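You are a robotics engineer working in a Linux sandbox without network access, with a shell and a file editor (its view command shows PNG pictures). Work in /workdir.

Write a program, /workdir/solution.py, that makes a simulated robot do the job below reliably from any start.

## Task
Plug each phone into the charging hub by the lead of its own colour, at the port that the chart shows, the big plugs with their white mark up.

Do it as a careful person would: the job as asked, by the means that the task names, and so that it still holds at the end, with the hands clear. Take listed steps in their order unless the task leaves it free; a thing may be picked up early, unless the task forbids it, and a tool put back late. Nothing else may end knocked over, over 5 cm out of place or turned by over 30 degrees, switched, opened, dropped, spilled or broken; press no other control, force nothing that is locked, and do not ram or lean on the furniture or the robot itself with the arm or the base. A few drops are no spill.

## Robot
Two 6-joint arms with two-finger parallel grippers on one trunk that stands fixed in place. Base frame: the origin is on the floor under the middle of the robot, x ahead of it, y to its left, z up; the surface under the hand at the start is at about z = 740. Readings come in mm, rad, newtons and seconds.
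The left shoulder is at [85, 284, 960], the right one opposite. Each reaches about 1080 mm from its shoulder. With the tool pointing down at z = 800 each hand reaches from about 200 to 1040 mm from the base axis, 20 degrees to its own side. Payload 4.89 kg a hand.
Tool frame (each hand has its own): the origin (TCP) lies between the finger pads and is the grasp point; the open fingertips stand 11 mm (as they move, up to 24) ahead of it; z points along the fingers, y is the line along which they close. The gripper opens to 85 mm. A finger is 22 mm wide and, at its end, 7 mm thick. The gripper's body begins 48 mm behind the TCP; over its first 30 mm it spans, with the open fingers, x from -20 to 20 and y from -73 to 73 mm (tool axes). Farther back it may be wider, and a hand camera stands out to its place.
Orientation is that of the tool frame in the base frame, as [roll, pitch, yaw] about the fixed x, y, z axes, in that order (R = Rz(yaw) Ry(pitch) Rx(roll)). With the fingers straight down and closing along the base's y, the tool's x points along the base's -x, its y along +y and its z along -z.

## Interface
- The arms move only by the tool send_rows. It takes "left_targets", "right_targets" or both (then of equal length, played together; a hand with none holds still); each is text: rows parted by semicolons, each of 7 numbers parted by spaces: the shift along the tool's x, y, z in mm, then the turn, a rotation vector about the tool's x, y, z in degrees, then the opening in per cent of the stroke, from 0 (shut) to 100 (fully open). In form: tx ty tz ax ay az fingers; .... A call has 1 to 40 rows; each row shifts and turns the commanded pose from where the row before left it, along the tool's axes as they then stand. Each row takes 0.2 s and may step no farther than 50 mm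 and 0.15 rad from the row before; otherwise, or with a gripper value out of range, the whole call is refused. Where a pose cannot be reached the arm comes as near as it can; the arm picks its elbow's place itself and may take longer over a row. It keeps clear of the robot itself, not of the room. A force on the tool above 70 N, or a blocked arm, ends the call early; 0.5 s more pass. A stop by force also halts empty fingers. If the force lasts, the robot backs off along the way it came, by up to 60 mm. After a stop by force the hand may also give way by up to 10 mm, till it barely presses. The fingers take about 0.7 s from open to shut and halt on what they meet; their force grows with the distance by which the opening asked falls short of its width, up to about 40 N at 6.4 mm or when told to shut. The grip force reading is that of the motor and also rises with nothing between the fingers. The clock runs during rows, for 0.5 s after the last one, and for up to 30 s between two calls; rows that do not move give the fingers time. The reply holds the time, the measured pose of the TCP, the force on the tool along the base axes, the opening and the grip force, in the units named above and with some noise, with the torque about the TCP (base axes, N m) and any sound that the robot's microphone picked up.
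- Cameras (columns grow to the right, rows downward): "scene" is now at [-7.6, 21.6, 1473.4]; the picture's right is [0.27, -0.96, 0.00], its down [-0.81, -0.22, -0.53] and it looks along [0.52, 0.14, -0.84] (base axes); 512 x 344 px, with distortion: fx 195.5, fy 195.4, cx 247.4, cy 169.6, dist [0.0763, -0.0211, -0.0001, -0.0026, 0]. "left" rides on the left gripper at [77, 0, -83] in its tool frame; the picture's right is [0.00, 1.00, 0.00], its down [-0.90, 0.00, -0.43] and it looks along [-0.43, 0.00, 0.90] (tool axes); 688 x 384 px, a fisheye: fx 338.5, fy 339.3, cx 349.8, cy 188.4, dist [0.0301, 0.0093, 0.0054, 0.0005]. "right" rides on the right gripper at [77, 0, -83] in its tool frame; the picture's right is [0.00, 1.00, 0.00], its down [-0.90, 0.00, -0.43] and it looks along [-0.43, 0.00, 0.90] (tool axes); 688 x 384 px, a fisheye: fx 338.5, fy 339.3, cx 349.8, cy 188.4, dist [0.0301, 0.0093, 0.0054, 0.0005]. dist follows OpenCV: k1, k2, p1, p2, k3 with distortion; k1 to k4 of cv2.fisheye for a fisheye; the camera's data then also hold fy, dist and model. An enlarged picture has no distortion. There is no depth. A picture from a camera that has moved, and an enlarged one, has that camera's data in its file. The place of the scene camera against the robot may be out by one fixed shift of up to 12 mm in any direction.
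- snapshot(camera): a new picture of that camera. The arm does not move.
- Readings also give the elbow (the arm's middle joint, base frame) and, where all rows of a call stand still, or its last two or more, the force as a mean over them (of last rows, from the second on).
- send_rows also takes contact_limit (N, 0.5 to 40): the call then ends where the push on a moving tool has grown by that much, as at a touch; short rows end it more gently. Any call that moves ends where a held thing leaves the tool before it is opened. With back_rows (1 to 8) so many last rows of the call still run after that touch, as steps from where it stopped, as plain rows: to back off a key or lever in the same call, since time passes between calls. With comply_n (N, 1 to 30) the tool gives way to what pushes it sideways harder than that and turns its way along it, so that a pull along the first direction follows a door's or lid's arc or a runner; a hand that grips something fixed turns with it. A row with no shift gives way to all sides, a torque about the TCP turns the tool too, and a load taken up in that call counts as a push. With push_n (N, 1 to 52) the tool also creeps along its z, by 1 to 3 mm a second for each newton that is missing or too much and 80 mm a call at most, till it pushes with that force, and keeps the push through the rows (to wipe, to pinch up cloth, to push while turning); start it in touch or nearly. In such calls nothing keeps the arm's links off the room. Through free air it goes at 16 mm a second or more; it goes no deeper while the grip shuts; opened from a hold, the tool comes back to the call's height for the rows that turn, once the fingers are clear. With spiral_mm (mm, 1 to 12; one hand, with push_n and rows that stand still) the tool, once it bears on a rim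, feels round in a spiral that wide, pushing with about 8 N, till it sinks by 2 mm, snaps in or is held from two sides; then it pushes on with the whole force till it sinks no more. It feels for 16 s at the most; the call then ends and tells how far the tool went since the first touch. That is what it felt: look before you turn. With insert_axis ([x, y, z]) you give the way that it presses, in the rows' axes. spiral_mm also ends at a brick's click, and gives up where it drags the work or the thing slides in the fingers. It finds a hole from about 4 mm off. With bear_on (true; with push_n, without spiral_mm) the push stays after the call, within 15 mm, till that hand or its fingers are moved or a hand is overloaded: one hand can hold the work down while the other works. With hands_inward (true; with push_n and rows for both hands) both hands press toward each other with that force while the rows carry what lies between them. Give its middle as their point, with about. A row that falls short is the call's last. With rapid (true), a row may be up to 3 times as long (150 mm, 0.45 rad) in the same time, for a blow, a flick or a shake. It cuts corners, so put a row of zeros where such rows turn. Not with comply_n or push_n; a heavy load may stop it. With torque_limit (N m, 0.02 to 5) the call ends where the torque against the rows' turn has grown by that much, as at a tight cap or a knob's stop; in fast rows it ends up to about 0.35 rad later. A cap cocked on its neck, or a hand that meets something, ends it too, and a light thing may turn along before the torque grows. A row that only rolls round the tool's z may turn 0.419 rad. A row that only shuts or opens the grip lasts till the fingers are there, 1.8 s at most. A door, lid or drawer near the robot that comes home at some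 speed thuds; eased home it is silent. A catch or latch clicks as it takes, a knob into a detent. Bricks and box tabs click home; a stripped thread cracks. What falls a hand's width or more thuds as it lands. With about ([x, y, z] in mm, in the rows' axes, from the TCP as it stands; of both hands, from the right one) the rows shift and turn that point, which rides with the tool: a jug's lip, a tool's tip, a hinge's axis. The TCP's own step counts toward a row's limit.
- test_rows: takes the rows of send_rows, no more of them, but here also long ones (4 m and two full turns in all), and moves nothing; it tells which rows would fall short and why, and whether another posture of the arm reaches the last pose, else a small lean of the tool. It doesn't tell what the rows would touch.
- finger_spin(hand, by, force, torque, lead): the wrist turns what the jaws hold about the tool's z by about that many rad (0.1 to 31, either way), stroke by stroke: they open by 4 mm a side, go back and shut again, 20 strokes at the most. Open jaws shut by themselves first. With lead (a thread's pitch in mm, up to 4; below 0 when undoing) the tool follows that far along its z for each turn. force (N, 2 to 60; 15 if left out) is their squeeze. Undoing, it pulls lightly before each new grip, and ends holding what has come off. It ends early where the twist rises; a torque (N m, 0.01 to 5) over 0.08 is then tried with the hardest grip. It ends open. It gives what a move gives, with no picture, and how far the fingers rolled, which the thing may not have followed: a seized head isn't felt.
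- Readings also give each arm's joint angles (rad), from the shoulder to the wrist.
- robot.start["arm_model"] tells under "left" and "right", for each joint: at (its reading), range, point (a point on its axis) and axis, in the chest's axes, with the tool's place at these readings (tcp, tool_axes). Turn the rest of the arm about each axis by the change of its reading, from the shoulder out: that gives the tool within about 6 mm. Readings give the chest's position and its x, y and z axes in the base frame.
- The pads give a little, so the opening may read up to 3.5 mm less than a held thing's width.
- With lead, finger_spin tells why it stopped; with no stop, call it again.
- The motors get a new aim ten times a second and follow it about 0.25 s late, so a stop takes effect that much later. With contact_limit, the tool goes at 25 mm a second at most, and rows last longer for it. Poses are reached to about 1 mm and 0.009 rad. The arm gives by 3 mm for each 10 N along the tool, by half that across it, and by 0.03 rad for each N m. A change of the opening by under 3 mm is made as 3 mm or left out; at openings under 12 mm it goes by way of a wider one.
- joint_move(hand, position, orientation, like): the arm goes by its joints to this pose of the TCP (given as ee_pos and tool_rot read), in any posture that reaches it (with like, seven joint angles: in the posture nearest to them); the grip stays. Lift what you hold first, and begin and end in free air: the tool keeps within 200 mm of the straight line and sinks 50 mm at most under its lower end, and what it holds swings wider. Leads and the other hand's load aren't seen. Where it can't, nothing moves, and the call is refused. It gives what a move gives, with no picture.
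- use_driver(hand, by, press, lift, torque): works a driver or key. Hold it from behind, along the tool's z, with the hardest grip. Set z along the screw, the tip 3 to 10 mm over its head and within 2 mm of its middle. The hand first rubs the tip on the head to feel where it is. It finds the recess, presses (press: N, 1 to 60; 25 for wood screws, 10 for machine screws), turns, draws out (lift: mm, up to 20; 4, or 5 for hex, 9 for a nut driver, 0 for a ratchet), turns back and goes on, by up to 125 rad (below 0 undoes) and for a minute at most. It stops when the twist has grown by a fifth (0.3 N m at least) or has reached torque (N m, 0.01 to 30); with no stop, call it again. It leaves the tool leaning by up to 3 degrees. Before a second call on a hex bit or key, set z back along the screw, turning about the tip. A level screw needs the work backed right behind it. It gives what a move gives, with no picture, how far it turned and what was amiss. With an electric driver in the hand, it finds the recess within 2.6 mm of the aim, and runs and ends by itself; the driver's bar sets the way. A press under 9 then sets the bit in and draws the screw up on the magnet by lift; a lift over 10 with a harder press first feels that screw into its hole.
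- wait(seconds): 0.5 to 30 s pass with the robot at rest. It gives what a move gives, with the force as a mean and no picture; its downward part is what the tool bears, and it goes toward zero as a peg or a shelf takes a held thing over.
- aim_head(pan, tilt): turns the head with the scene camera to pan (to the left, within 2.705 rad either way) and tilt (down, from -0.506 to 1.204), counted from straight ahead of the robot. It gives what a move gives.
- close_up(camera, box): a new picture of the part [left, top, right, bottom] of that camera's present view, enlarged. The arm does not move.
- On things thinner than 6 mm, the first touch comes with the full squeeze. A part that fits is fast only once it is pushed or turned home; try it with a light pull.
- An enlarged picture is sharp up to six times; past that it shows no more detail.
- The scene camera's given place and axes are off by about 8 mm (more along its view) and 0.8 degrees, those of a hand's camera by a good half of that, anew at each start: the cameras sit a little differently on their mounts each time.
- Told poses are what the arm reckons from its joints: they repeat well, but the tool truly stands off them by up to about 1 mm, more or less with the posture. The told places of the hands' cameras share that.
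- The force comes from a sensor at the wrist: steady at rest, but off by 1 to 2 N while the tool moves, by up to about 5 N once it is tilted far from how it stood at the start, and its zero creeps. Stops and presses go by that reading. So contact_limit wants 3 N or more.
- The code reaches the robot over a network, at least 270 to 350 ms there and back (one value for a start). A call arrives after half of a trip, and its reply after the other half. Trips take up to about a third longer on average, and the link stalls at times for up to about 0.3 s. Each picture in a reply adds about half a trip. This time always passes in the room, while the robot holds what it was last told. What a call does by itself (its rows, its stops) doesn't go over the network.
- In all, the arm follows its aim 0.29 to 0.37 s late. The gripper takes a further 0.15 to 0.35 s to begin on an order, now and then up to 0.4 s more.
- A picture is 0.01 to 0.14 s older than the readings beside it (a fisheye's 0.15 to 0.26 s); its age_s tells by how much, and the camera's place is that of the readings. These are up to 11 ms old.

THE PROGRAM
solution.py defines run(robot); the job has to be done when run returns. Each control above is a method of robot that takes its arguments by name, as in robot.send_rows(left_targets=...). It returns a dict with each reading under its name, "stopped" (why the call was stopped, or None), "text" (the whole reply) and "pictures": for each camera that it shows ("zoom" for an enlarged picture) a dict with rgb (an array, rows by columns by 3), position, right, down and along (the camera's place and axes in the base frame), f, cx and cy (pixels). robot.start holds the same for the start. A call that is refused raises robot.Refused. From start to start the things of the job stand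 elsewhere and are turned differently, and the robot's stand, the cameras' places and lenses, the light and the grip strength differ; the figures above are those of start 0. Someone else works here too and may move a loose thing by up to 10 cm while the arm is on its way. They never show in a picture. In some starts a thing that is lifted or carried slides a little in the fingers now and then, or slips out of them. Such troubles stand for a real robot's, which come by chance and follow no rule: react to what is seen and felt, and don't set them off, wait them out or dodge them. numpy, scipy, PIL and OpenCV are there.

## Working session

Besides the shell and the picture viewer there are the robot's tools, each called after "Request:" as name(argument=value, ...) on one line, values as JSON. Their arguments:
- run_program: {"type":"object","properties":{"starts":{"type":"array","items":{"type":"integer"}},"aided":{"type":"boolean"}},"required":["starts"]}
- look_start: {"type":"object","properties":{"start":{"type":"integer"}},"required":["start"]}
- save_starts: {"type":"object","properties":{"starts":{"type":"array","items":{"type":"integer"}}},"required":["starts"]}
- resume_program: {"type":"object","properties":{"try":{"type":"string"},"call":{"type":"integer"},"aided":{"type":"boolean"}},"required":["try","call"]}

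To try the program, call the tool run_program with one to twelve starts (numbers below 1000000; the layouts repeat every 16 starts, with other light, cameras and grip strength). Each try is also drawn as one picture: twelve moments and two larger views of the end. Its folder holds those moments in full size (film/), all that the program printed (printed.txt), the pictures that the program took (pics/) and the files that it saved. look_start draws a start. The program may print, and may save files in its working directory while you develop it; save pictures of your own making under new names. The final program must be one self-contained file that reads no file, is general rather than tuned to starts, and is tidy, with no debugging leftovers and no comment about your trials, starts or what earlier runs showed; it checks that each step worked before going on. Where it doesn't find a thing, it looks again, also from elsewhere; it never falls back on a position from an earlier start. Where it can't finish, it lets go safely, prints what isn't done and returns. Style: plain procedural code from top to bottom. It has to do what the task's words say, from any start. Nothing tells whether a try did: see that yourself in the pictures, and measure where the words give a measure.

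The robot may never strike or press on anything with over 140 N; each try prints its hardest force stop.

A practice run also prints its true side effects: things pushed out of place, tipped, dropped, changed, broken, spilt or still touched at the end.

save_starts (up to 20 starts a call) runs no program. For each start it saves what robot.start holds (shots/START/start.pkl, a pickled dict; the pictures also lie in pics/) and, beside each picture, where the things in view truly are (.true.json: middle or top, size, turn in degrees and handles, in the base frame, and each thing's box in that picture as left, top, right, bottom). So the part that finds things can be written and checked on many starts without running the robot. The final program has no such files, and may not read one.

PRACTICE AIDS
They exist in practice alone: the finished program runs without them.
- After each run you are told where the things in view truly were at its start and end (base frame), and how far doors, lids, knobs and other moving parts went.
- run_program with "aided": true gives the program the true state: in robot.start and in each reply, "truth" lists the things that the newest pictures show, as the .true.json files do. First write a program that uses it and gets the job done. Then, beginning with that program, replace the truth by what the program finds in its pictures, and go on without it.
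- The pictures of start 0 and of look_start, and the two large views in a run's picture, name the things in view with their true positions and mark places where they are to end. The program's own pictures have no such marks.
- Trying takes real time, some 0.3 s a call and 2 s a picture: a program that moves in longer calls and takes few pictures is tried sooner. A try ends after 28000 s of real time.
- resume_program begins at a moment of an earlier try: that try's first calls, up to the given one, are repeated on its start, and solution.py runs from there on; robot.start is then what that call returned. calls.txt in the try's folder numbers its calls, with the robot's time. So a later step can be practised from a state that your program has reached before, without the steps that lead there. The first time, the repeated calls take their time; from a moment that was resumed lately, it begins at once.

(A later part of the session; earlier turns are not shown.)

```bash
cd /workdir && ls && grep -v " pic " runs/048_start4099/dev.txt | cut -c1-220 | head -150
```

```text
__pycache__
an.sh
base.py
base2.py
build.sh
c0.npy
cal.pkl
cal0.py
cases.txt
chk.py
col.py
col2.py
col3.py
dev.txt
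e1.py
ed.py
final_a.py
last.py
log.sh
m1.py
m2.py
m3.py
mont.py
mont2.py
pics
pics.py
runs
shots
solution.py
src
src_v009
src_v013
src_v015
src_v016
src_v019
src_v033
src_v037
src_v038
src_v043
start0
steps.py
t1.py
t10.py
t11.py
t12.py
t13.py
t14.py
t15.py
t16.py
t17.py
t18.py
t2.py
t3.py
t4.py
t5.py
t6.py
t7.py
t8.py
t9.py
t_order.py
t_push.py
tile.py
v
x1.py
x10.py
x11.py
x12.py
x2.py
x3.py
x4.py
x5.py
x6.py
x7.py
x8.py
x9.py
1928.3 survey 0 red.s[-219 -198  -50]
1928.3 crossings p/o b/o b/y o/y r/y b/y r/b b/p
1938.2    inspect (left red) -> (small <[-218.5 -196.2    8.4] [-47.5  11.6 -33.9]> {..})
1938.2    choose_hold ((red small)) -> {pose:<[-241.  -167.     8.4] [-60.2  -0.    0. ]>, opening:20.00, depth:11.41, width:None, turn:0, back:37, ready:False, kink:True, clutter:0.00, back_out:0.00}
1938.2    can_reach (left) -> True
1949.9        mv l [-240.6 -166.5   25.2] err [0.4 0.5 4.4] F [ 0.5 -0.2  0.7] w 19.6 3.5 stopped in row 6 (left hand): limit 
1954.6        mv l [-240.7 -166.7   25.8] err  F [0.2 0.4 0.2] w 3.1 None  
1954.6    grip (left (red small)) -> <[-36.6   4.5  17.5] [ 12.8  11.5 -34. ]>
1969.0    inspect (left red) -> (small <[-224.2 -200.3    8. ] [-59.8  11.  -25.7]> {..})
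1969.0    choose_hold ((red small)) -> {pose:<[-225.4 -198.1    7.5] [-59.8  11.  -12. ]>, opening:20.63, depth:7.52, width:13.00, turn:0, back:2.50, ready:True, clutter:0.00, back_out:0.00}
1969.0    can_reach (left) -> True
1980.7        mv l [-223.  -192.7   29.4] err [0.9 1.3 6. ] F [-1.1  0.8  1.3] w 20.7 3.5 stopped in row 6 (left hand): limit 
1985.0        mv l [-222.9 -192.8   30.1] err  F [-0.7  0.5  0.6] w 14.0 None  
1985.0    grip (left (red small)) -> <[-1.8  0.  23.2] [ 0. -0.  0.]>
2002.1        mv l [-149.4   29.8  417.9] err [  0.6  -6.2 -32.1] F [ 2.2  0.3 -6.5] w 13.2 6 stopped in row 6 (left hand): limit 
2010.0 >> lay_down (left <[-1.8  0.  23.2] [ 0. -0.  0.]> <[-218. -140.    4.] [-84.  -0.   0.]>)
2019.4    carry (left) -> None
2030.0    lay_down (left) -> None
2039.5 survey 1 red.s[-216 -145  -40]
2039.5 crossings p/o r/y o/y b/y r/b b/p
2039.5 >> handle ((red small) <[-216.  -145.     4.5] [-40.2  -0.    0. ]>)
2039.5    can_reach (left) -> False
2039.5    can_reach (right) -> True
2049.6    measure_socket (right (red small)) -> <[ -1.2 240.2  32.4] [-0.2 -0.   0. ]>
2057.4    inspect (right red) -> (small <[-216.7 -143.5    7. ] [-39.6  -0.3  28.9]> {..})
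2057.4    choose_hold ((red small)) -> {pose:<[-234.  -112.4    7. ] [-89.3  -0.    0. ]>, opening:20.00, depth:9.95, width:None, turn:0, back:37, ready:False, kink:True, clutter:0.00, back_out:0.00}
2057.4    can_reach (right) -> True
2069.9        mv r [-233.5 -112.4   24.9] err [ 0.6 -0.1  4.1] F [-1.1 -0.1  1.1] w 19.6 3.5 stopped in row 6 (right hand): limit 
2074.7        mv r [-233.6 -112.4   25.7] err  F [-0.1 -0.5  0.7] w 3.1 None  
2074.7    grip (right (red small)) -> <[-31.4  16.3  18.7] [49.6 -0.3 28.8]>
2081.9    handle ((red small)) -> right
2086.4 survey 2 red.s[-210 -141  -30]
2086.4 crossings p/o b/o o/y b/y r/y r/b b/p
2086.4 >> handle ((red small) <[-210.  -141.     4.5] [-30.2  -0.    0. ]>)
2086.4    can_reach (left) -> False
2086.4    can_reach (right) -> True
2086.4    measure_socket (right (red small)) -> <[ -1.2 240.2  32.4] [-0.2 -0.   0. ]>
2096.8    inspect (right red) -> (small <[-209.3 -139.     7.5] [-24.9  -2.   28.3]> {..})
2096.8    choose_hold ((red small)) -> {pose:<[-234.4 -113.5    7.5] [-72.4  -0.    0. ]>, opening:20.00, depth:10.52, width:None, turn:0, back:37, ready:False, kink:True, clutter:0.00, back_out:0.00}
2096.8    can_reach (right) -> True
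2108.6        mv r [-234.5 -113.3   24.8] err [-0.1  0.3  4. ] F [0.2 0.8 0.9] w 19.9 3.5 stopped in row 6 (right hand): limit 
2113.1        mv r [-234.4 -113.3   25.5] err  F [ 0.3 -0.1  0.4] w 3.1 None  
2113.1    grip (right (red small)) -> <[-32.2  16.   17.9] [47.5 -1.9 28.3]>
2120.3    handle ((red small)) -> right
2124.1 survey 3 red.s[-204 -134  -10]
2124.1 crossings p/o b/o o/y r/y b/y r/y r/b b/p
2124.1 >> handle ((red small) <[-204.  -134.     4.5] [-10.2  -0.    0. ]>)
2124.1    can_reach (left) -> False
2124.1    can_reach (right) -> True
2124.1    measure_socket (right (red small)) -> <[ -1.2 240.2  32.4] [-0.2 -0.   0. ]>
2134.7    inspect (right red) -> (small <[-204.6 -132.8    7.5] [-11.5  -2.2  30.4]> {..})
2134.7    choose_hold ((red small)) -> {pose:<[-234.7 -113.8    7.5] [-60.2  -0.    0. ]>, opening:20.00, depth:10.52, width:None, turn:0, back:37, ready:False, kink:True, clutter:0.00, back_out:0.00}
2134.7    can_reach (right) -> True
2146.2        mv r [-234.5 -113.8   25. ] err [ 0.3 -0.   4.2] F [0.1 0.  0.5] w 19.9 3.5 stopped in row 6 (right hand): limit 
2150.8        mv r [-234.4 -113.6   26.1] err  F [-0.5  0.1  0.3] w 3.1 None  
2150.8    grip (right (red small)) -> <[-31.7  16.1  18.5] [48.7 -2.2 30.2]>
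2158.3    handle ((red small)) -> right
2161.8 survey 4 red.s[-204 -130  -10]
2161.8 crossings p/o b/o o/y b/y r/y r/b b/p
2161.8 >> handle ((red small) <[-204.  -130.     4.5] [-10.2  -0.    0. ]>)
2161.8    can_reach (left) -> False
2161.8    can_reach (right) -> True
2161.8    measure_socket (right (red small)) -> <[ -1.2 240.2  32.4] [-0.2 -0.   0. ]>
2172.3    inspect (right red) -> (small <[-205.2 -129.3    7.8] [-11.4  -3.   30.3]> {..})
2172.3    choose_hold ((red small)) -> {pose:<[-235.  -109.9    7.8] [-61.8  -0.    0. ]>, opening:20.00, depth:10.75, width:None, turn:0, back:37, ready:False, kink:True, clutter:0.00, back_out:0.00}
2172.3    can_reach (right) -> True
2184.1        mv r [-234.7 -109.7   24.7] err [0.4 0.2 3.9] F [ 0.1 -0.3  0.8] w 19.9 3.5 stopped in row 6 (right hand): limit 
2188.4        mv r [-234.4 -109.7   25.7] err  F [-0.3 -0.1  0.7] w 3.1 None  
2188.4    grip (right (red small)) -> <[-31.1  16.2  18. ] [50.4 -3.1 30.3]>
2195.6    handle ((red small)) -> right
2199.3 survey 5 red.s[-201 -125    0]
2199.3 crossings p/o b/o o/y b/y r/y r/b b/p
2199.3 >> handle ((red big) <[-13.  36.  32.] [-0.2 -0.   0. ]>)
2213.4    measure_socket (left (red big)) -> <[-1.6 36.  31.9] [-0.2 -0.   0. ]>
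2220.0    inspect (left red) -> (big <[-15.3  36.7  30.8] [-1.3  1.7 -0.6]> {..})
2220.0    choose_hold ((red big)) -> {pose:<[-17.3  36.7  30.8] [-1.3  1.7  0. ]>, opening:24.05, depth:7.12, width:17.00, turn:0, back:2.00, ready:True, clutter:0.00, back_out:0.00}
2220.0    can_reach (left) -> True
2233.9        mv l [-17.7  36.9  49. ] err  F [-0.4  0.   0. ] w 16.8 None  
2233.9    grip (left (red big)) -> <[-2.3 -0.  17.8] [ 0. -0.  0.]>
2236.4        mv l [-43.2  37.4  48.3] err [0.4 0.  0.2] F [ 0.2 -0.2 -0.8] w 16.8 40.0  ['heard: pop']
2236.4 expect far <[-222.  -194.9    4. ] [-90.2  -0.    0. ]>
2255.7    hang (left) -> True
2266.7    pay_out (left) -> True
2279.4    carry (left) -> None
2279.4    held_pose (left (red big)) -> <[-2.2  0.4 17.9] [ 0.  -0.4  0. ]>
2282.1        mv l [-29.5  35.2  50.2] err [-0.6 -0.4 -0.1] F [-0.3  0.1 -0.7] w 16.8 None  
2287.1        mv l [-19.2  35.9  49.7] err [-10.2   0.   -0.6] F [ 1.1 -0.4 -2. ] w 16.8 14 stopped in row 13 (left hand): limit 
2290.7        mv l [-16.4  36.   49.9] err [-11.6   0.1  -0.4] F [-1.   0.3 -0.9] w 16.8 26 stopped in row 13 (left hand): limit ['heard: snap']
2290.7    push_home (left (red big)) -> True
2290.7    plug_in (left (red big)) -> True
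2300.1    see_in_socket (left (red big)) -> (<[-14.   36.   31.7] [-0.1  0.   0. ]> 0.01)
2300.1    is_seated (left (red big)) -> True
2300.1    handle ((red big)) -> left
2304.2 survey 6 red.s[-215 -197  -20]
2304.2 crossings p/o b/o o/y r/y b/y r/b b/p
2304.2 >> handle ((red small) <[-215.  -197.     4.5] [-20.2  -0.    0. ]>)
2304.2    can_reach (left) -> True
2314.4    measure_socket (left (red small)) -> <[ -1.9 240.1  31. ] [-0.2 -0.   0. ]>
2322.6    inspect (left red) -> (small <[-214.5 -195.8    7.8] [-27.4 -11.2  36.7]> {..})
2322.6    choose_hold ((red small)) -> {pose:<[-239.5 -170.     7.8] [-70.9  -0.    0. ]>, opening:20.00, depth:10.77, width:None, turn:0, back:37, ready:False, kink:True, clutter:0.00, back_out:0.00}
2322.6    can_reach (left) -> True
2334.7        mv l [-239.2 -170.3   25.2] err [ 0.3 -0.3  4.4] F [-0.3 -0.1  0.4] w 19.9 3.5 stopped in row 6 (left hand): limit 
2339.2        mv l [-239.  -170.1   25.8] err  F [-0.3  0.2 -0.3] w 2.8 None  
2339.2    grip (left (red small)) -> <[-32.4  14.5  18.1] [ 43.3 -11.3  36.8]>
2346.3    handle ((red small)) -> left
2350.2 survey 7 red.s[-216 -195  -30]
2350.2 crossings p/o b/o b/y o/y r/y b/y r/b b/p
2356.0 survey 8 red.s[-215 -195  -20]
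2356.0 crossings p/o b/o b/y o/y r/y b/y r/b b/p
2362.2 survey 9 red.s[-215 -194  -30]
2362.2 crossings p/o b/o b/y o/y r/y b/y r/b b/p
2367.9 survey 10 red.s[-217 -196  -30]
2367.9 crossings p/o b/o o/y b/y r/y b/y r/b b/p
2373.9    see_in_socket (left (red big)) -> (<[-14.3  36.   31.5] [-0.1  0.3 -0.1]> 0.01)
2373.9    is_seated (left (red big)) -> True
2383.2 survey 11 red.s[-215 -194  -30]
2383.2 crossings p/o b/o b/y o/y o/y b/y r/b b/p
```

```bash
cd /workdir && wc -l src/*.py && cat src/h_plan.py
```

```text
  166 src/a_head.py
  218 src/b_see.py
  203 src/c_plug.py
  183 src/d_move.py
  112 src/e_setup.py
  310 src/f_find.py
  305 src/g_work.py
  123 src/h_plan.py
  105 src/z_dev.py
 1725 total


# ---------------------------------------------------------------- the order of work

def finished_cord(job, colour):
    """Roughly where a lead's cord will lie once both of its plugs are in."""
    big, small = (to_frame(job["row"], job["sockets"][colour, kind][0])[1] for kind in PLUGS)
    share = np.linspace(0, 1, 60)
    depth = 35 + 0.85 * np.sqrt(max(CORD_LENGTH ** 2 - (big - small) ** 2, 0)) / 2 * np.sin(np.pi * share)
    left = big + (small - big) * (share - 0.5 * np.sin(2 * np.pi * share) / (2 * np.pi))
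    return from_frame(job["row"], np.c_[-depth, left, 0 * share])


def crowding(job, colour, cord, reach):
    """Near 1 where a cord passes within a reach of the loose big plug of a colour, else near 0."""
    if (colour, "big") not in job["loose"]:
        return 0.0
    gaps = np.linalg.norm((cord - job["loose"][colour, "big"][0])[:, :2], axis=1)
    return 1 / (1 + (gaps.min(initial=1000) / reach) ** 6)


def hindrance(job, first, second):
    """How hard it makes it to get at the big plugs if one lead is done before another."""
    plane, grid, labels, _ = job["map"]
    lying = from_frame(plane, grid[labels == LABEL[second]])
    return crowding(job, first, lying, 21) + crowding(job, second, finished_cord(job, first), 32)


def burden(job, first, second):
    """How likely the lead that is lifted first takes the second along. A short end that lies on it slips off easily."""
    ends = [job["loose"][second, kind][0] for kind in PLUGS if (second, kind) in job["loose"]]
    overhangs = [min([150] + [distance(point, end) for end in ends])
                 for upper, lower, point in job["crossings"] if (upper, lower) == (second, first)]
    woven = first in lying_on(job, second)
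    return (1 + woven) * len(overhangs) * sum(0.15 + overhang / 300 for overhang in overhangs)


def next_lead(job):
    """The colour to work on, or None. A lead that is begun is finished first, unless it has long given trouble."""
    labels = job["map"][2]
    colours = [colour for colour in COLOURS if (colour, "small") in job["sockets"] and loose_kinds(job, colour)
               and job["tries"][colour] < MOST_TRIES and (labels == LABEL[colour]).sum() > 100]
    costs = {pair: hindrance(job, *pair) + burden(job, *pair) for pair in permutations(colours, 2)}
    urgency = {colour: 10 * (len(loose_kinds(job, colour)) == 1) - 15 * (job["tries"][colour] // 8)
               for colour in colours}
    order = min(permutations(colours), key=lambda order: sum(costs[pair] for pair in combinations(order, 2))
                + sum(place * urgency[colour] for place, colour in enumerate(order)))
    return order[0] if order else None


def next_part(job, colour):
    """Where to take a lead and where that is, or None: by the plug that is to go in next, unless that keeps failing."""
    kinds, options = loose_kinds(job, colour), []
    for kind in PLUGS:
        plug = colour, kind
        if plug in job["seated"]:
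            options.append((3.5, plug, seated_pose(job["sockets"][plug], kind)))
        elif plug in job["loose"]:
            options.append((0 if kind == kinds[0] else 1.5, plug, job["loose"][plug]))
            cord = len(kinds) == 2 and clear_cord(job, plug)
            if cord:
                options.append((3.4 + cord[0] / 100, (colour, "cord to " + kind), cord[1]))
    return min(options, key=lambda option: option[0] + job["faults"][option[1]])[1:] if options else None


def check_seated(job):
    """Look again at the seated plugs that the work since may have pulled at."""
    job["heard"].discard("pop")
    plugs = sorted(job["unchecked"], key=lambda plug: job["sockets"][plug][0][1])
    for plug in sorted(plugs, key=lambda plug: job["seated"][plug] != job["working"]):
        hand = job["seated"].pop(plug)
        if is_seated(job, hand, plug):
            job["seated"][plug] = hand
        else:
            print(f"The {plug[1]} {plug[0]} plug is no longer seen in its socket.")
    job["unchecked"] = set()


def plug_all(job):
    """Map the leads and take the next step, till all plugs are seen to be in or no lead is left to try."""
    hand = "right"
    while True:
        if "pop" in job["heard"] or len(job["seated"]) == len(job["sockets"]):
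            check_seated(job)
        if len(job["seated"]) == len(job["sockets"]):
            return
        for _ in SURVEY_SHIFTS:
            survey(job, hand)
            colour = next_lead(job)
            if colour and all((colour, kind) in job["loose"] for kind in loose_kinds(job, colour)):
                break
            job["searches"] += 1
        if colour is None:
            check_seated(job)
            return
        job["tries"][colour] += 1
        step = next_part(job, colour)
        if step:
            job["faults"][step[0]] += 1
            hand = handle(job, *step)


def run(robot):
    job = new_job(robot)
    try:
        for hand in HANDS:
            park(job, hand)
        find_hub(job)
        for hand in HANDS:
            glyphs = calibrate(job, hand)
        find_phones(job, COLOURS)
        park(job, job["working"])
        find_ports(job, glyphs)
        plug_all(job)
    except (Stuck, robot.Refused) as reason:
        print("Stopped:", reason)
        for hand in HANDS:
            if job["opening"][hand] == 0:
                lay_down(job, hand, (TIP_AHEAD * UP, FINGERS_DOWN), easy_place(job, hand))
    if job["working"]:
        park(job, job["working"])
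    missing = [f"{kind} {colour}" for colour in COLOURS for kind in PLUGS if (colour, kind) not in job["seated"]]
    print("Not plugged in: " + ", ".join(missing) if missing else "All ten plugs are in.")
```

```bash
cd /workdir && cat src/a_head.py src/d_move.py
```

```text
"""Plug each phone into the charging hub by the lead of its own colour.

The chart is read with the head camera. Each hand camera is calibrated on the
numbers on the hub. Then the leads are done one at a time. A lead is lifted by
its big plug till it hangs free of the others, and is laid out again on top of
them on the way to the hub. Each plug is measured in the fingers, pushed home
and then looked at.

Lengths are in mm and angles in degrees. A pose is a pair (point, axes), with
the axes as columns. A plug's x axis runs toward its tongue and its z axis
through the white mark. The row frame has its origin on the mat under the
hub's middle socket, x into the sockets and y to the left.
"""
from collections import Counter
from itertools import combinations, permutations, product

import cv2
import numpy as np
from scipy.ndimage import binary_fill_holes, binary_opening, label as label_parts, map_coordinates
from scipy.optimize import least_squares, linear_sum_assignment
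from scipy.spatial.distance import cdist
from scipy.spatial.transform import Rotation

HANDS = ("left", "right")
SIDE = {"left": 1, "right": -1}
UP = np.array([0.0, 0.0, 1.0])
FINGERS_DOWN = np.diag([-1.0, 1.0, -1.0])
TIP_AHEAD = 23.8          # fingertips ahead of the TCP, nearly shut
FINGER_WIDTH = 22.0
FINGER_THICKNESS = 7.0
STROKE = 85.0
REACH_MIDDLE = np.array([60.0, 420.0, 700.0])  # of the left hand's reach with the fingers down
REACH = (300.0, 885.0)    # least and most
WRIST_RANGE = 125.0
TRUNK_CLEARANCE = 257.0
OUT_OF_REACH = "out of reach"
PARKING = np.array([420.0, 520.0, 1060.0])
TRAVEL_HEIGHT = 85.0      # of the fingertips over the mat
CARRY_HEIGHT = 60.0
HANG_HEIGHT = 465.0       # of the TCP over the mat
LIFT_FORCE = 7.0
UNPLUG_FORCE = 40.0
TURN_OVER_LEAN = 50.0     # of the hand as it lets go of a plug that is to roll over
GRIP_BACK = {"big": 2.0, "small": 2.5}  # the pads' middle behind the plug's

ON_EDGE = 42.0            # roll from which a plug is taken by its faces
MOST_SKEW = 18.0          # roll against the pads of a plug that is taken by its sides
KINK = 34.0               # bend of the cord just behind a plug
FLUSH_GAP = 0.3           # between a plug's body and the socket's face, from which it is pushed again
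SEATED_GAP = 1.5          # at most, for a plug that goes no farther
MOST_TRIES = 16           # at one lead
MOST_CLUTTER = 20.0       # mm2 of other cords under the fingers

# Where a plug is aimed in turn, to the left of and above the socket's middle.
AIMS = ((0, 0.4), (0, 1.4), (0, -0.9), (1.3, 0.4), (-1.3, 0.4))
SURVEY_SHIFTS = ((0, 0, 0), (-40, 120, 20), (-40, -120, 20), (40, 0, -40))

# Where the head looks (x and z in the row frame), and half the width of its view in focal lengths.
CHART_VIEWS = ((200, 150, 0.33), (200, 170, 0.25), (250, 150, 0.42), (150, 120, 0.3), (300, 200, 0.5))

# Hand, and its camera's y and z in the row frame.
PHONE_VIEWS = (("right", -230, 330), ("left", 190, 330), ("left", 0, 400), ("left", 330, 380), ("right", -330, 380))

# Yaw and pitch of the tool, and the camera's distance from the hub's numbers.
CALIBRATION_VIEWS = ((0, 5, 260), (30, 20, 220), (25, 42, 200), (0, 45, 190), (-30, 25, 220), (-25, 0, 230),
                     (0, 25, 200), (15, 5, 240), (-20, 42, 220), (0, 15, 280))

# Hue from, hue to, least saturation.
COLOURS = {"red": (-25, 15, 0.45), "orange": (15, 38, 0.58), "yellow": (38, 70, 0.45),
           "blue": (195, 245, 0.42), "purple": (250, 310, 0.30)}
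LABEL = {name: i + 1 for i, name in enumerate(COLOURS)}
HIGHLIGHT = 0.88          # the cameras squeeze what is brighter than this
MAT_TINT = np.array([0.70, 1.0, 0.81])
SEARCH_MIDDLE = np.array([600.0, 0.0, 740.0])  # on the table, ahead of the robot

HUB_HEIGHT = 56.4
PORT_PITCH = 36.0
DIGITS_BEHIND = 17.5      # numbers on the hub's top, behind its face
DIGITS_SPAN = 143.6       # from the middle of the first number to that of the last
SOCKET_HEIGHT = 32.0
PHONE_TOP = 37.8
PHONE_HALF = (71.0, 35.0)

# Half sizes of the body, length of the tongue, half sizes of the tongue and of the socket's rim.
PLUGS = {"big": {"half": np.array([13.0, 8.5, 4.55]), "tongue": 9.0, "blade": (6.0, 2.2), "rim": (7.0, 3.15)},
         "small": {"half": np.array([12.0, 6.5, 4.05]), "tongue": 6.6, "blade": (4.15, 1.3), "rim": (5.15, 2.25)}}
MATE = {"big": "small", "small": "big"}
CURL = {"big": 1, "small": -1}  # a slack cord with the mark up bends to the right on its way to the big plug
EDGE_RADIUS = 2.1
SLEEVE = (9.0, 3.43, 2.6)  # length and radii of the sleeve behind the body
CORD_RADIUS = 2.0
CORD_LENGTH = 370.0
HANGING_LENGTH = 402.0    # from a held plug down to the tip of its mate
PAY_OUT = 140.0           # laid straight, before the hand turns toward its goal
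HANGING_BEHIND = 70.0     # the hanging cord behind the held plug
MARK_HALF = (6.05, 3.03)
OUTLINE_STEP = 0.5

# How a lead is laid into a loop that has the mark up, by the part that is held. First the headings that the
# way may have; then, seen along the way, x, y and heading of the held part, of the big plug and of the loop's far side.
LOOPS = {"big": ((75, 90, 105, 120, 135), (80, -185, -115), (80, -185, -115), (-62, -27, 0), (150, -90, 0)),
         "small": ((-75, -90, -105, -120), (10, 165, 150), (-62, 27, 165), (60, 0, 0), (130, 80, 0)),
         "cord to big": ((75, 90, 105), (330, 0, -90), (170, -50, 180), (170, 55, 0), (300, -50, 0)),
         "cord to small": ((-75, -90, -105), (330, 0, 90), (170, -50, 180), (170, 55, 0), (300, -50, 0))}


# ---------------------------------------------------------------- geometry

def axes_of(yaw=0.0, pitch=0.0, roll=0.0):
    """Axes whose x is turned left by yaw and raised by pitch."""
    return Rotation.from_euler("ZYX", [yaw, -pitch, roll], degrees=True).as_matrix()


def angles_of(axes):
    yaw, pitch, roll = Rotation.from_matrix(axes).as_euler("ZYX", degrees=True)
    return yaw, -pitch, roll


def wrapped(angle):
    return (angle + 180.0) % 360.0 - 180.0


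def unit(vector):
    return vector / np.linalg.norm(vector)


def distance(one, other):
    return np.linalg.norm(one - other)


def chained(outer, inner):
    return outer[0] + outer[1] @ inner[0], outer[1] @ inner[1]


def inverse(pose):
    return -pose[1].T @ pose[0], pose[1].T


def level(pose):
    return pose[0], axes_of(angles_of(pose[1])[0])


def from_frame(pose, points):
    return pose[0] + np.asarray(points, float) @ pose[1].T


def to_frame(pose, points):
    return (np.asarray(points, float) - pose[0]) @ pose[1]


def shifted(pose, shift):
    return from_frame(pose, shift), pose[1]


def nudged(pose, change):
    """The pose shifted and turned (rotation vector, degrees) along its own axes."""
    turn = Rotation.from_rotvec(change[3:6], degrees=True).as_matrix()
    return chained(pose, (np.asarray(change[:3], float), turn))


def grid_of(half_x, half_y, step):
    """Plane coordinates of a picture that has x upward and y to the left."""
    x = -np.arange(-round(half_x / step), round(half_x / step) + 1) * step
    y = -np.arange(-round(half_y / step), round(half_y / step) + 1) * step
    return np.stack(np.broadcast_arrays(x[:, None], y[None, :], 0.0), axis=-1)



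# ---------------------------------------------------------------- moving and looking

class Stuck(Exception):
    """The job cannot go on."""


def tool_pose(readings, hand):
    axes = Rotation.from_euler("xyz", readings[hand + "_tool_rot"]).as_matrix()
    return np.array(readings[hand + "_ee_pos"], float), axes


def tool_now(job, hand):
    return tool_pose(job["readings"], hand)


def between(start, end, share):
    """The pose at a share of the way from one pose to another."""
    turn = Rotation.from_matrix(start[1].T @ end[1]).as_rotvec(degrees=True)
    return nudged(start, share * np.r_[to_frame(start, end[0]), turn])


def tool_at(hold, depth):
    """The tool's pose with the fingertips this far below a point of a lead."""
    return chained(hold, (UP * (TIP_AHEAD - depth), FINGERS_DOWN))


def rows_text(path, opening):
    rows = [[*to_frame(a, b[0]), *Rotation.from_matrix(a[1].T @ b[1]).as_rotvec(degrees=True), opening]
            for a, b in zip(path, path[1:])]
    return ";".join(" ".join(f"{number:.4f}" for number in row) for row in rows)


def keep_reply(job, reply):
    job["readings"] = reply
    job["lost"] |= "left the tool" in (reply["stopped"] or "")
    for line in reply["text"].splitlines():
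        if line.startswith("heard:"):
            job["heard"] |= {sound for sound in ("snap", "pop") if sound in line}


def move(job, hand, goals, opening=None, step=40.0, rest=2, **limits):
    """Take the TCP through the goals on straight lines. Gives the reason if it was stopped."""
    if opening is not None:
        job["opening"][hand] = 100 * opening / STROKE
    path = [job["aim"][hand]]
    for goal in goals:
        start = path[-1]
        turn = Rotation.from_matrix(start[1].T @ goal[1]).magnitude()
        count = int(max(distance(goal[0], start[0]) / step, turn / 0.12)) + 1
        path += [between(start, goal, (i + 1) / count) for i in range(count)]
    path += [path[-1]] * rest
    for first in range(0, len(path) - 1, 40):
        part = path[first:first + 41]
        keep_reply(job, job["robot"].send_rows(**{hand + "_targets": rows_text(part, job["opening"][hand])}, **limits))
        reached = tool_now(job, hand)
        if job["readings"]["stopped"]:
            line = [between(a, b, share) for a, b in zip(part, part[1:]) for share in np.linspace(0, 1, 41)]
            gaps = [distance(point, reached[0]) + 30 * distance(axes, reached[1]) for point, axes in line]
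            job["aim"][hand] = line[np.argmin(gaps)]
            return job["readings"]["stopped"]
        if distance(reached[0], part[-1][0]) > 12 and np.linalg.norm(job["readings"][hand + "_ft_force"]) < 8:
            job["aim"][hand] = reached
            return OUT_OF_REACH
        job["aim"][hand] = part[-1]
    if np.linalg.norm(job["readings"][hand + "_ft_force"]) < 4:
        job["aim"][hand] = between(path[-1], reached, 0.3)
    return None


def glide(job, hand, point, yaw):
    """Take the hand to a point and heading so smoothly that what hangs from it hardly swings."""
    start = job["aim"][hand]
    start_yaw = angles_of(start[1] @ FINGERS_DOWN)[0]
    count = int(max(distance(point, start[0]) / 15, abs(yaw - start_yaw) / 4, 18))
    shares = (1 - np.cos(np.linspace(0, np.pi, count + 1)[1:])) / 2
    points, yaws = start[0] + np.outer(shares, point - start[0]), start_yaw + shares * (yaw - start_yaw)
    move(job, hand, list(zip(points, [axes_of(angle) @ FINGERS_DOWN for angle in yaws])))


def raised(pose, height):
    return np.array([*pose[0][:2], max(pose[0][2], height)]), pose[1]


def travel(job, hand, goal, opening=None):
    """Take the empty hand to a pose, well above everything on the table."""
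    if job["working"] not in (None, hand):
        park(job, job["working"])
    job["working"] = hand
    height = job["row"][0][2] + TRAVEL_HEIGHT + TIP_AHEAD
    start = job["aim"][hand]
    if start[0][2] < height - 5 and np.linalg.norm((goal[0] - start[0])[:2]) > 10:
        move(job, hand, [raised(start, height)], rest=0)
    stop = move(job, hand, [raised(goal, height), goal], opening)
    miss = distance(tool_now(job, hand)[0], goal[0])
    if stop or miss > 8:
        job["aim"][hand] = tool_now(job, hand)
    return not stop and miss <= 8


def park(job, hand):
    travel(job, hand, (PARKING * [1, SIDE[hand], 1], FINGERS_DOWN), STROKE)
    job["working"] = None


def strain(hand, point):
    """How near the arm comes to the ends of its reach with the hand at a point; above 1 is out of reach."""
    radius = np.linalg.norm(point - REACH_MIDDLE * [1, SIDE[hand], 1])
    clearance = TRUNK_CLEARANCE + 0.5 * max(-SIDE[hand] * point[1] - 170, 0)
    return max(REACH[0] / radius, radius / REACH[1], clearance / max(point[0], 1))


def in_reach(*points):
    return any(all(strain(hand, point) < 1 for point in points) for hand in HANDS)


def can_reach(job, hand, goals):
    """Whether the tool can come down from above and go through these poses."""
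    path = [job["aim"][hand], (goals[0][0] + 150 * UP, FINGERS_DOWN), *goals]
    return "fall short" not in job["robot"].test_rows(**{hand + "_targets": rows_text(path, 100)})["text"]


def best_hand(job, part, poses):
    """The hand that is best placed to hold a part in these poses and has missed it least; None if neither can."""
    hands = sorted(HANDS, key=lambda hand: (job["faults"][hand, part], max(strain(hand, pose[0]) for pose in poses)))
    return next((hand for hand in hands if can_reach(job, hand, [tool_at(level(pose), 0) for pose in poses])), None)


def put_camera(job, hand, point, yaw=0.0, pitch=0.0):
    """Bring the hand's camera to a point, with the fingers open and leaning forward by pitch."""
    axes = job["row"][1] @ axes_of(yaw, pitch) @ FINGERS_DOWN
    return travel(job, hand, (point - axes @ job["camera"][hand][0], axes), STROKE)


def enlarge(job, camera, box):
    reply = job["robot"].close_up(camera=camera, box=[int(edge) for edge in box])
    return view_of(reply["pictures"]["zoom"], job["mount"][camera])


def look(job, hand, point, half):
    """An enlarged view from the hand's camera of what lies within half of a point."""
    lens = job["robot"].start["pictures"][hand]
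    ray = to_frame(nudged(chained(tool_now(job, hand), job["camera"][hand]), job["mount"][hand]), point)
    angle = np.arccos(unit(ray)[2])
    middle = lens["f"] * angle * (1 + lens["dist"][0] * angle ** 2) * unit(ray[:2]) + [lens["cx"], lens["cy"]]
    size = np.array(lens["rgb"].shape[1::-1])
    reach = min(lens["f"] * np.arctan(half / np.linalg.norm(ray)), size.min() / 2)
    middle = np.clip(middle, reach, size - reach)
    return enlarge(job, hand, [*(middle - reach), *(middle + reach)])


def new_job(robot):
    """All that is known about the job. A plug is named by (colour, kind)."""
    start = robot.start
    tools = {hand: tool_pose(start, hand) for hand in HANDS}
    return {
        "robot": robot,
        "readings": start,                       # the last reply
        "heard": set(),
        "working": None,                         # the hand that is not parked
        "aim": tools,                            # where each hand was told to be
        "opening": dict.fromkeys(HANDS, 100.0),
        "width": None,                           # of the held plug, as it was gripped
        "lost": False,                           # whether it has left the fingers since
        "camera": {hand: chained(inverse(tools[hand]), camera_pose(start["pictures"][hand])) for hand in HANDS},
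        "mount": {camera: np.zeros(6) for camera in ("scene", *HANDS)},
        "row": (SEARCH_MIDDLE, np.eye(3)),
        "sockets": {},                           # by plug
        "measured": {},                          # exact sockets, by hand and plug
        "map": None,                             # plane, grid, colour labels and bare mat
        "crossings": [],
        "loose": {},                             # poses, by plug
        "rolls": Counter(),                      # of the big plugs, by colour
        "pushed": set(),                         # plugs that have been pushed at their sockets
        "seated": {},                            # the hand that did it, by plug
        "unchecked": set(),                      # seated plugs that may have been pulled at since
        "tries": Counter(),                      # by colour
        "faults": Counter(),                     # by part, and by hand and part
        "refused": [],                           # points where a grip failed
        "missed": [],                            # points where a search failed
        "searches": 0,
    }
```

```bash
cd /workdir && cat src/f_find.py
```

```text
# ---------------------------------------------------------------- finding the loose plugs

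def seated_pose(socket, kind):
    return shifted(socket, [-PLUGS[kind]["half"][0], 0, 0])


def short_of_home(socket, kind, pose):
    """How far a plug that stands in the socket has still to go; None if it is not in the socket."""
    offset, axes = chained(inverse(seated_pose(socket, kind)), pose)
    inside = -offset[0] < PLUGS[kind]["tongue"] and np.linalg.norm(offset[1:]) < 3 and axes.trace() > 2.9
    return -offset[0] if inside else None


def loose_kinds(job, colour):
    return [kind for kind in PLUGS if (colour, kind) not in job["seated"]]


def mate_of(plug):
    return plug[0], MATE[plug[1]]


def lying_on(job, colour):
    return {upper for upper, lower, _ in job["crossings"] if lower == colour}


def count_near(point, points, reach):
    return sum(distance(point, other) < reach for other in points)


def plugs_on_map(job, colour, white):
    """Poses of the loose plugs of a colour. They are told apart by the white mark and by where they were last seen."""
    plane, grid, labels, _ = job["map"]
    plugs = [(colour, kind) for kind in loose_kinds(job, colour)]
    spots = spot_plugs(labels, colour, plane, grid, len(plugs) + 2) if plugs else []
    spots.sort(key=lambda spot: 0.2 * count_near(spot[1][0], job["missed"], 15) - spot[0])
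    poses = [pose for _, pose in spots[:len(plugs)]]
    likeness = np.zeros((len(poses), len(plugs)))
    for (i, pose), (j, plug) in product(enumerate(poses), enumerate(plugs)):
        x, y, _ = np.moveaxis(abs(to_frame(pose, from_frame(plane, grid))), -1, 0)
        marked = white[(x < 7) & (y < 6)].sum() > 15
        stayed = plug in job["loose"] and distance(job["loose"][plug][0][:2], pose[0][:2]) < 15
        likeness[i, j] = 2 * (marked == (plug[1] == "big")) + 3 * stayed
    return {plugs[j]: poses[i] for i, j in zip(*linear_sum_assignment(-likeness))}


def survey(job, hand):
    """Map the leads on the mat from above, and note where the loose plugs lie."""
    row = job["row"]
    plane, grid = shifted(row, [-175, -30, 4.5]), grid_of(190, 470, 1.0)
    labels, free, white = (np.zeros(grid.shape[:2], np.uint8) for _ in range(3))
    fixed = [from_frame(row, box_corners([1, -420, 0], [150, 420, PHONE_TOP + 2]))]
    fixed += [from_frame(seated_pose(job["sockets"][plug], plug[1]), box_corners([-18, -11, -6], [14, 11, 6]))
              for plug in job["seated"]]
    aside = SURVEY_SHIFTS[job["searches"] % len(SURVEY_SHIFTS)]
    put_camera(job, hand, from_frame(row, [-170, 30 * SIDE[hand] - 20, 450]) + aside, pitch=-15)
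    for left in (290, -290, 0):
        view = look(job, hand, from_frame(plane, [0, left, 0]), 215)
        for piece in fixed:
            cv2.fillConvexPoly(view["labels"], cv2.convexHull(np.int32(project(view, piece))), 0)
        pale = np.uint8(view["rgb"].min(axis=2) > 0.7 * view["rgb"].max(axis=2))
        for whole, image in ((labels, view["labels"]), (free, view["mat"]), (white, pale)):
            part, covered = flattened(view, image, plane, grid)
            whole[covered] = part[covered]
    job["map"] = plane, grid, labels, cv2.morphologyEx(free, cv2.MORPH_CLOSE, np.ones((3, 3)))
    job["crossings"] = cord_crossings(labels, plane, grid)
    job["loose"] = {plug: pose for colour in COLOURS for plug, pose in plugs_on_map(job, colour, white).items()}
    for plug in job["pushed"] - {*job["seated"], *job["loose"]}:
        job["loose"][plug] = seated_pose(job["sockets"][plug], plug[1])


def inspect(job, hand, colour, near):
    """Look closely at the plug near a pose. Gives its kind, its pose and a wider view from above, or None."""
    across = near[1][:, 1] * (1 if near[1][:, 1] @ [-1, 0.3 * SIDE[hand], 0] > 0 else -1)
    put_camera(job, hand, near[0] + 200 * UP, pitch=-14)
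    above, around = look(job, hand, near[0], 50), look(job, hand, from_frame(near, [-45, 0, 0]), 115)
    for aside in (100 * across, -80 * across, -90 * near[1][:, 0]):
        put_camera(job, hand, near[0] + 190 * UP + aside, pitch=-14 - max(aside[0], 0) / 8)
        found = measure_plug([above, look(job, hand, near[0], 50)], colour, loose_kinds(job, colour), near[0])
        if found:
            return *found, around
    job["missed"].append(near[0])
    return None


def socket_of(job, hand, plug):
    return job["measured"].get((hand, plug), job["sockets"][plug])


def see_in_socket(job, hand, plug):
    """The pose of a plug that is seen in its socket, and by how much it stands out; or None."""
    (colour, kind), socket = plug, socket_of(job, hand, plug)
    home = seated_pose(socket, kind)
    face = from_frame(socket, box_corners([-0.5, -40, -10], [50, 40, 10]))
    for aside in (0, 45, -45):
        put_camera(job, hand, from_frame(home, [-12, aside, 175]), pitch=-10)
        view = look(job, hand, from_frame(home, [-6, 0, 0]), 36)
        outline = outline_near(view, colour, home[0], [face])
        if len(outline) <= 40:
            continue
        pose, explained = fit_plug([view], [outline], kind, home, [3, 2, 1, 2, 2, 3])
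        if explained > 30:
            short = short_of_home(socket, kind, pose)
            if short is None or kind == "big" and not mark_shows(view, pose):
                return None
            askew = abs(pose[1][:, 0] @ socket[1][:, 1]) * PLUGS[kind]["half"][1]
            return pose, max(bare_tongue(view, kind, pose), short - 1.2, askew)
    return None


# ---------------------------------------------------------------- where to take hold and where to lay down

def hits_row(job, hold, opening):
    """Whether the fingers or the links above them would meet the hub, a phone or a seated plug."""
    below = max(SOCKET_HEIGHT - to_frame(job["row"], hold[0])[2], 0)
    links = from_frame(level(hold), grid_of(12, opening / 2 + 12 + 0.5 * below, 2.0))
    fingers = from_frame(level(hold), grid_of(12, opening / 2 + 8 + 0.3 * below, 2.0))
    return to_frame(job["row"], links)[..., 0].max() > -1 or any(
        (abs(to_frame(job["sockets"][plug], fingers)[..., :2]) < [34, 9]).all(axis=-1).any() for plug in job["seated"])


def body_holds(kind, pose):
    """Ways to take a plug by its body: by its sides, or by its faces where it stands on edge.

    A hold has the plug turned in the fingers by its turn, and is ready if the plug can be pushed in so.
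    """
    yaw, pitch, roll = angles_of(pose[1])
    on_edge = ON_EDGE < abs(roll) < 180 - ON_EDGE
    turn = 90 * np.sign(roll) if on_edge else 180 * round(roll / 180)
    most_lean = 12 if on_edge else max(12, abs(roll - turn) - MOST_SKEW)
    lean = np.clip(roll - turn, -most_lean, most_lean) * (abs(roll - turn) > 5)
    axes = axes_of(yaw, np.clip(pitch, -25, 25), lean)
    span = 2 * abs(to_frame((pose[0], axes), from_frame(pose, plug_pieces(kind)[0]))).max(axis=0)
    ready = turn == 0 and abs(pitch) < 30
    width = 2 * PLUGS[kind]["half"][2 if on_edge else 1]
    return [{"pose": (from_frame(pose, [along, 0, 0]), axes), "opening": span[1] + play, "depth": span[2] / 2 + 2.5,
             "width": width, "turn": turn, "back": -along, "ready": ready and -9 < along < 0}
            for alongs in ((-GRIP_BACK[kind], -4.5, -6.5, -8.5), (2, -12, 7, -16, 12, 16))
            for play in (7, 4.5) for along in alongs]


def cord_holds(job, strand):
    return [{"pose": place, "opening": 14.0, "depth": to_frame(job["row"], place[0])[2] + 3, "width": None, "turn": 0,
             "back": 25 + 4 * i, "ready": False} for i, (place, shows) in enumerate(strand[:-4]) if shows]


def kink_holds(job, pose, strand):
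    """Ways to squeeze out a kink that keeps the plug ahead of it from lying flat."""
    yaw, _, roll = angles_of(pose[1])
    if abs(wrapped(angles_of(strand[12][0][1])[0] - yaw)) < KINK or min(abs(roll), 180 - abs(roll)) < MOST_SKEW:
        return []
    return [dict(hold, opening=20.0, kink=True) for hold in cord_holds(job, strand) if 35 < hold["back"] < 48]


def cords_around(view, part, pose):
    """The stretch of a lead's own cord behind a pose, and points half a mm apart on all other cords there."""
    colour, kind = part
    itself = np.zeros_like(view["labels"])
    for piece in plug_pieces(kind)[:2] if kind in PLUGS else ():
        cv2.fillConvexPoly(itself, cv2.convexHull(np.int32(project(view, from_frame(pose, piece)))), 1)
    size = 2 * int(1.5 / pixel_size(view, pose[0])) + 1
    itself = cv2.dilate(itself, np.ones((size, size))) & (view["labels"] == LABEL[colour])
    grid = grid_of(100, 100, 0.5) - [55, 0, 0]
    labels, _ = flattened(view, np.where(itself, 0, view["labels"]).astype(np.uint8), level(pose), grid)
    points, own = from_frame(level(pose), grid[labels > 0]), labels[labels > 0] == LABEL[colour]
    strand = follow_cord(points[own], 0.25, pose, 130)
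    line = [from_frame(level(pose), [-21, 0, 0])] + [place[0] for place, _ in strand]
    return strand, points[~(own & (cdist(points, line).min(axis=1) < 5))]


def choose_hold(job, part, pose, view):
    """The best way to take a lead at or behind a pose, with no other cord under or between the fingers; or None.

    Where a cord lies over the plug ahead of the fingers, the hold tells how far to back out from under it.
    """
    kind = part[1]
    strand, others = cords_around(view, part, pose)
    ahead, aside, _ = to_frame(level(pose), others).T
    holds = (kink_holds(job, pose, strand) + body_holds(kind, pose) if kind in PLUGS else []) + cord_holds(job, strand)
    for hold in holds:
        x, y, _ = to_frame(level(hold["pose"]), others).T
        covered = (abs(x) < FINGER_WIDTH / 2 + 1) & (abs(y) < hold["opening"] / 2 + FINGER_THICKNESS + 0.5)
        hold["clutter"] = (max(covered.sum() / 4 - 6, 0) + 0.05 * max(hold["back"] - 60, 0)
                           + 12 * count_near(hold["pose"][0], job["refused"], 5)
                           + 1000 * (hits_row(job, hold["pose"], hold["opening"]) or not in_reach(hold["pose"][0])))
        over = (x > 0) & (ahead < 26) & (abs(aside) < 11)
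        hold["back_out"] = min(34 - ahead[over].min(), 50) if kind in PLUGS and over.sum() > 20 else 0.0
    best = min(holds, key=lambda hold: hold["clutter"], default=None)
    return best if best and best["clutter"] < MOST_CLUTTER else None


def clear_room(job, colour):
    """For each point of the map, how far it lies from the mat's edge and from all leads but the one of this colour."""
    _, _, labels, free = job["map"]
    own = cv2.dilate(np.uint8(labels == LABEL[colour]), np.ones((9, 9))) & np.isin(labels, (0, LABEL[colour]))
    return cv2.distanceTransform(np.pad(free | own, 1), cv2.DIST_L2, 5)[1:-1, 1:-1]


def room_at(job, room, pose, half):
    """The least room along a line through a pose."""
    plane, grid = job["map"][:2]
    pixels = grid[0, 0, :2] - to_frame(plane, from_frame(pose, np.outer([-1, -0.5, 0, 0.5, 1], [half, 0, 0])))[:, :2]
    return map_coordinates(room, pixels.T, order=1).min()


def clear_cord(job, plug):
    """A pose on a plug's cord with a clear stretch behind it, near the middle of the cord; and its cost. Or None."""
    plane, grid, labels, _ = job["map"]
    room, points = clear_room(job, plug[0]), from_frame(plane, grid[labels == LABEL[plug[0]]])
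    places = []
    for i, (pose, shows) in enumerate(follow_cord(points, 1.0, job["loose"][plug], 330)):
        if shows and in_reach(pose[0]) and abs(heading_of(job, pose)) < 110:
            cost = abs(25 + 4 * i - CORD_LENGTH / 2) / 3 - min(room_at(job, room, pose, 10), 22)
            places.append((cost + 20 * count_near(pose[0], job["missed"], 45), shifted(pose, [30, 0, -2])))
    return min(places, key=lambda place: place[0], default=None)


def heading_of(job, pose):
    return angles_of(job["row"][1].T @ pose[1])[0]


def bearing(job, start, end):
    x, y, _ = (end - start) @ job["row"][1]
    return np.degrees(np.arctan2(y, x))


def cord_root(socket):
    """Where the cord of a seated plug begins to bend, and which way it runs there."""
    return nudged(socket, [-60, 0, -SOCKET_HEIGHT, 0, 0, 180])


def mat_points(job, step):
    return [from_frame(job["row"], [x, y, 4]) for x in range(-268, -79, step) for y in range(-440, 381, step)]


def easy_place(job, hand):
    return shifted(job["row"], [-130, 60 * SIDE[hand], 4])


def pick_cost(job, room, plug, pose):
    """How hard it will be to take a plug up from this pose and bring it to its socket."""
    reach = min(max(strain(hand, pose[0]) + 0.08, strain(hand, job["sockets"][plug][0])) for hand in HANDS)
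    x, clearance = to_frame(job["row"], pose[0])[0], room_at(job, room, pose, 24)
    return (2000 * max(reach - 1, 0) + 10 * max(34 - clearance, 0) + max(50 - clearance, 0)
            + 2 * max(-225 - x, x + 85, 0) + 8 * max(abs(heading_of(job, pose)) - 105, 0))


def free_place(job, hand, plug, root):
    """A clear place for a held plug to which its cord runs from a root the way it curls by itself; or None."""
    room, curl, places = clear_room(job, plug[0]), CURL[plug[1]], []
    for point in mat_points(job, 10):
        direction, span = bearing(job, root[0], point), distance(point, root[0])
        bend = curl * wrapped(heading_of(job, root) - direction)
        if 25 < bend < 90 and 250 < span + bend < 350 and strain(hand, point) < 0.97:
            place = point, job["row"][1] @ axes_of(direction - curl * min(bend, 50))
            places.append((pick_cost(job, room, plug, place) + 0.3 * abs(span + bend - 310), place))
    return min(places, key=lambda place: place[0], default=(0, None))[1]


def landing(way):
    """Where the small plug comes to lie when a lead that hangs from its big plug is laid along a way."""
    return from_frame(way, [-62, -27, 0]), way[1] @ axes_of(195)


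def ways_for(job, hand, yaws, turned=False):
    """Poses on the mat over which this hand can begin to lay a hanging lead, with x the way it is laid.

    A hand that is turned off the way begins farther back.
    """
    begin = -2 * HANGING_BEHIND if turned else 0
    for way in product(mat_points(job, 12), [job["row"][1] @ axes_of(yaw) for yaw in yaws]):
        ends = from_frame(way, [[begin, 0, HANG_HEIGHT], [PAY_OUT, 0, HANGING_LENGTH - PAY_OUT]])
        if max(strain(hand, point) for point in ends) < 1 and to_frame(job["row"], ends)[:, 0].min() > -290:
            yield way


def edge_cost(job, colour, way):
    """The risk that a loose lead which lies on this one comes along and is laid over the table's edge."""
    laden = any(len(loose_kinds(job, upper)) == 2 for upper in lying_on(job, colour))
    return 3 * laden * max(-170 - to_frame(job["row"], landing(way)[0])[0], 0)


def way_to_socket(job, hand, colour):
    """The way along which to lay a lead whose big plug is on its way to the hub.

    The small plug is to land on a clear place, from where the cord reaches the hub in one easy bend.
    """
    room, root, plans = clear_room(job, colour), cord_root(job["sockets"][colour, "big"])[0], []
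    for way in ways_for(job, hand, (45, 60, 75, 90, 110)):
        far = landing(way)
        span, bend = distance(far[0], root), heading_of(job, way) - bearing(job, far[0], root)
        misfit = 6 * max(abs(span - 270) - 30, 0) + 4 * max(abs(bend - 28) - 18, 0)
        misfit += 0.2 * abs(span - 265) + 0.2 * abs(bend - 20)
        picking = pick_cost(job, room, (colour, "small"), far) if misfit < 400 else 3000
        plans.append((misfit + picking + edge_cost(job, colour, way), way))
    return min(plans, key=lambda plan: plan[0])[1]


def way_to_rest(job, hand, part, turned):
    """The way along which to lay a lead into a loop that has the mark up, and the place for the held part."""
    room, (yaws, *loop), plans = clear_room(job, part[0]), LOOPS[part[1]], []
    loop = [(np.array([x, y, 0.0]), axes_of(yaw)) for x, y, yaw in loop]
    for way in ways_for(job, hand, yaws, turned):
        end, big, *others = (chained(way, pose) for pose in loop)
        x, y, _ = to_frame(job["row"], [pose[0] for pose in (end, big, *others)]).T
        cost = 6 * np.maximum(abs(x + 185) - [65, 95, 95, 100], 0).sum() + 10 * np.maximum(abs(y + 35) - 370, 0).sum()
        cost += 4000 * max(strain(hand, end[0]) - 0.97, 0) + edge_cost(job, part[0], way)
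        plans.append((cost + (pick_cost(job, room, (part[0], "big"), big) if cost < 300 else 3000), way, end))
    return min(plans, key=lambda plan: plan[0])[1:]
```

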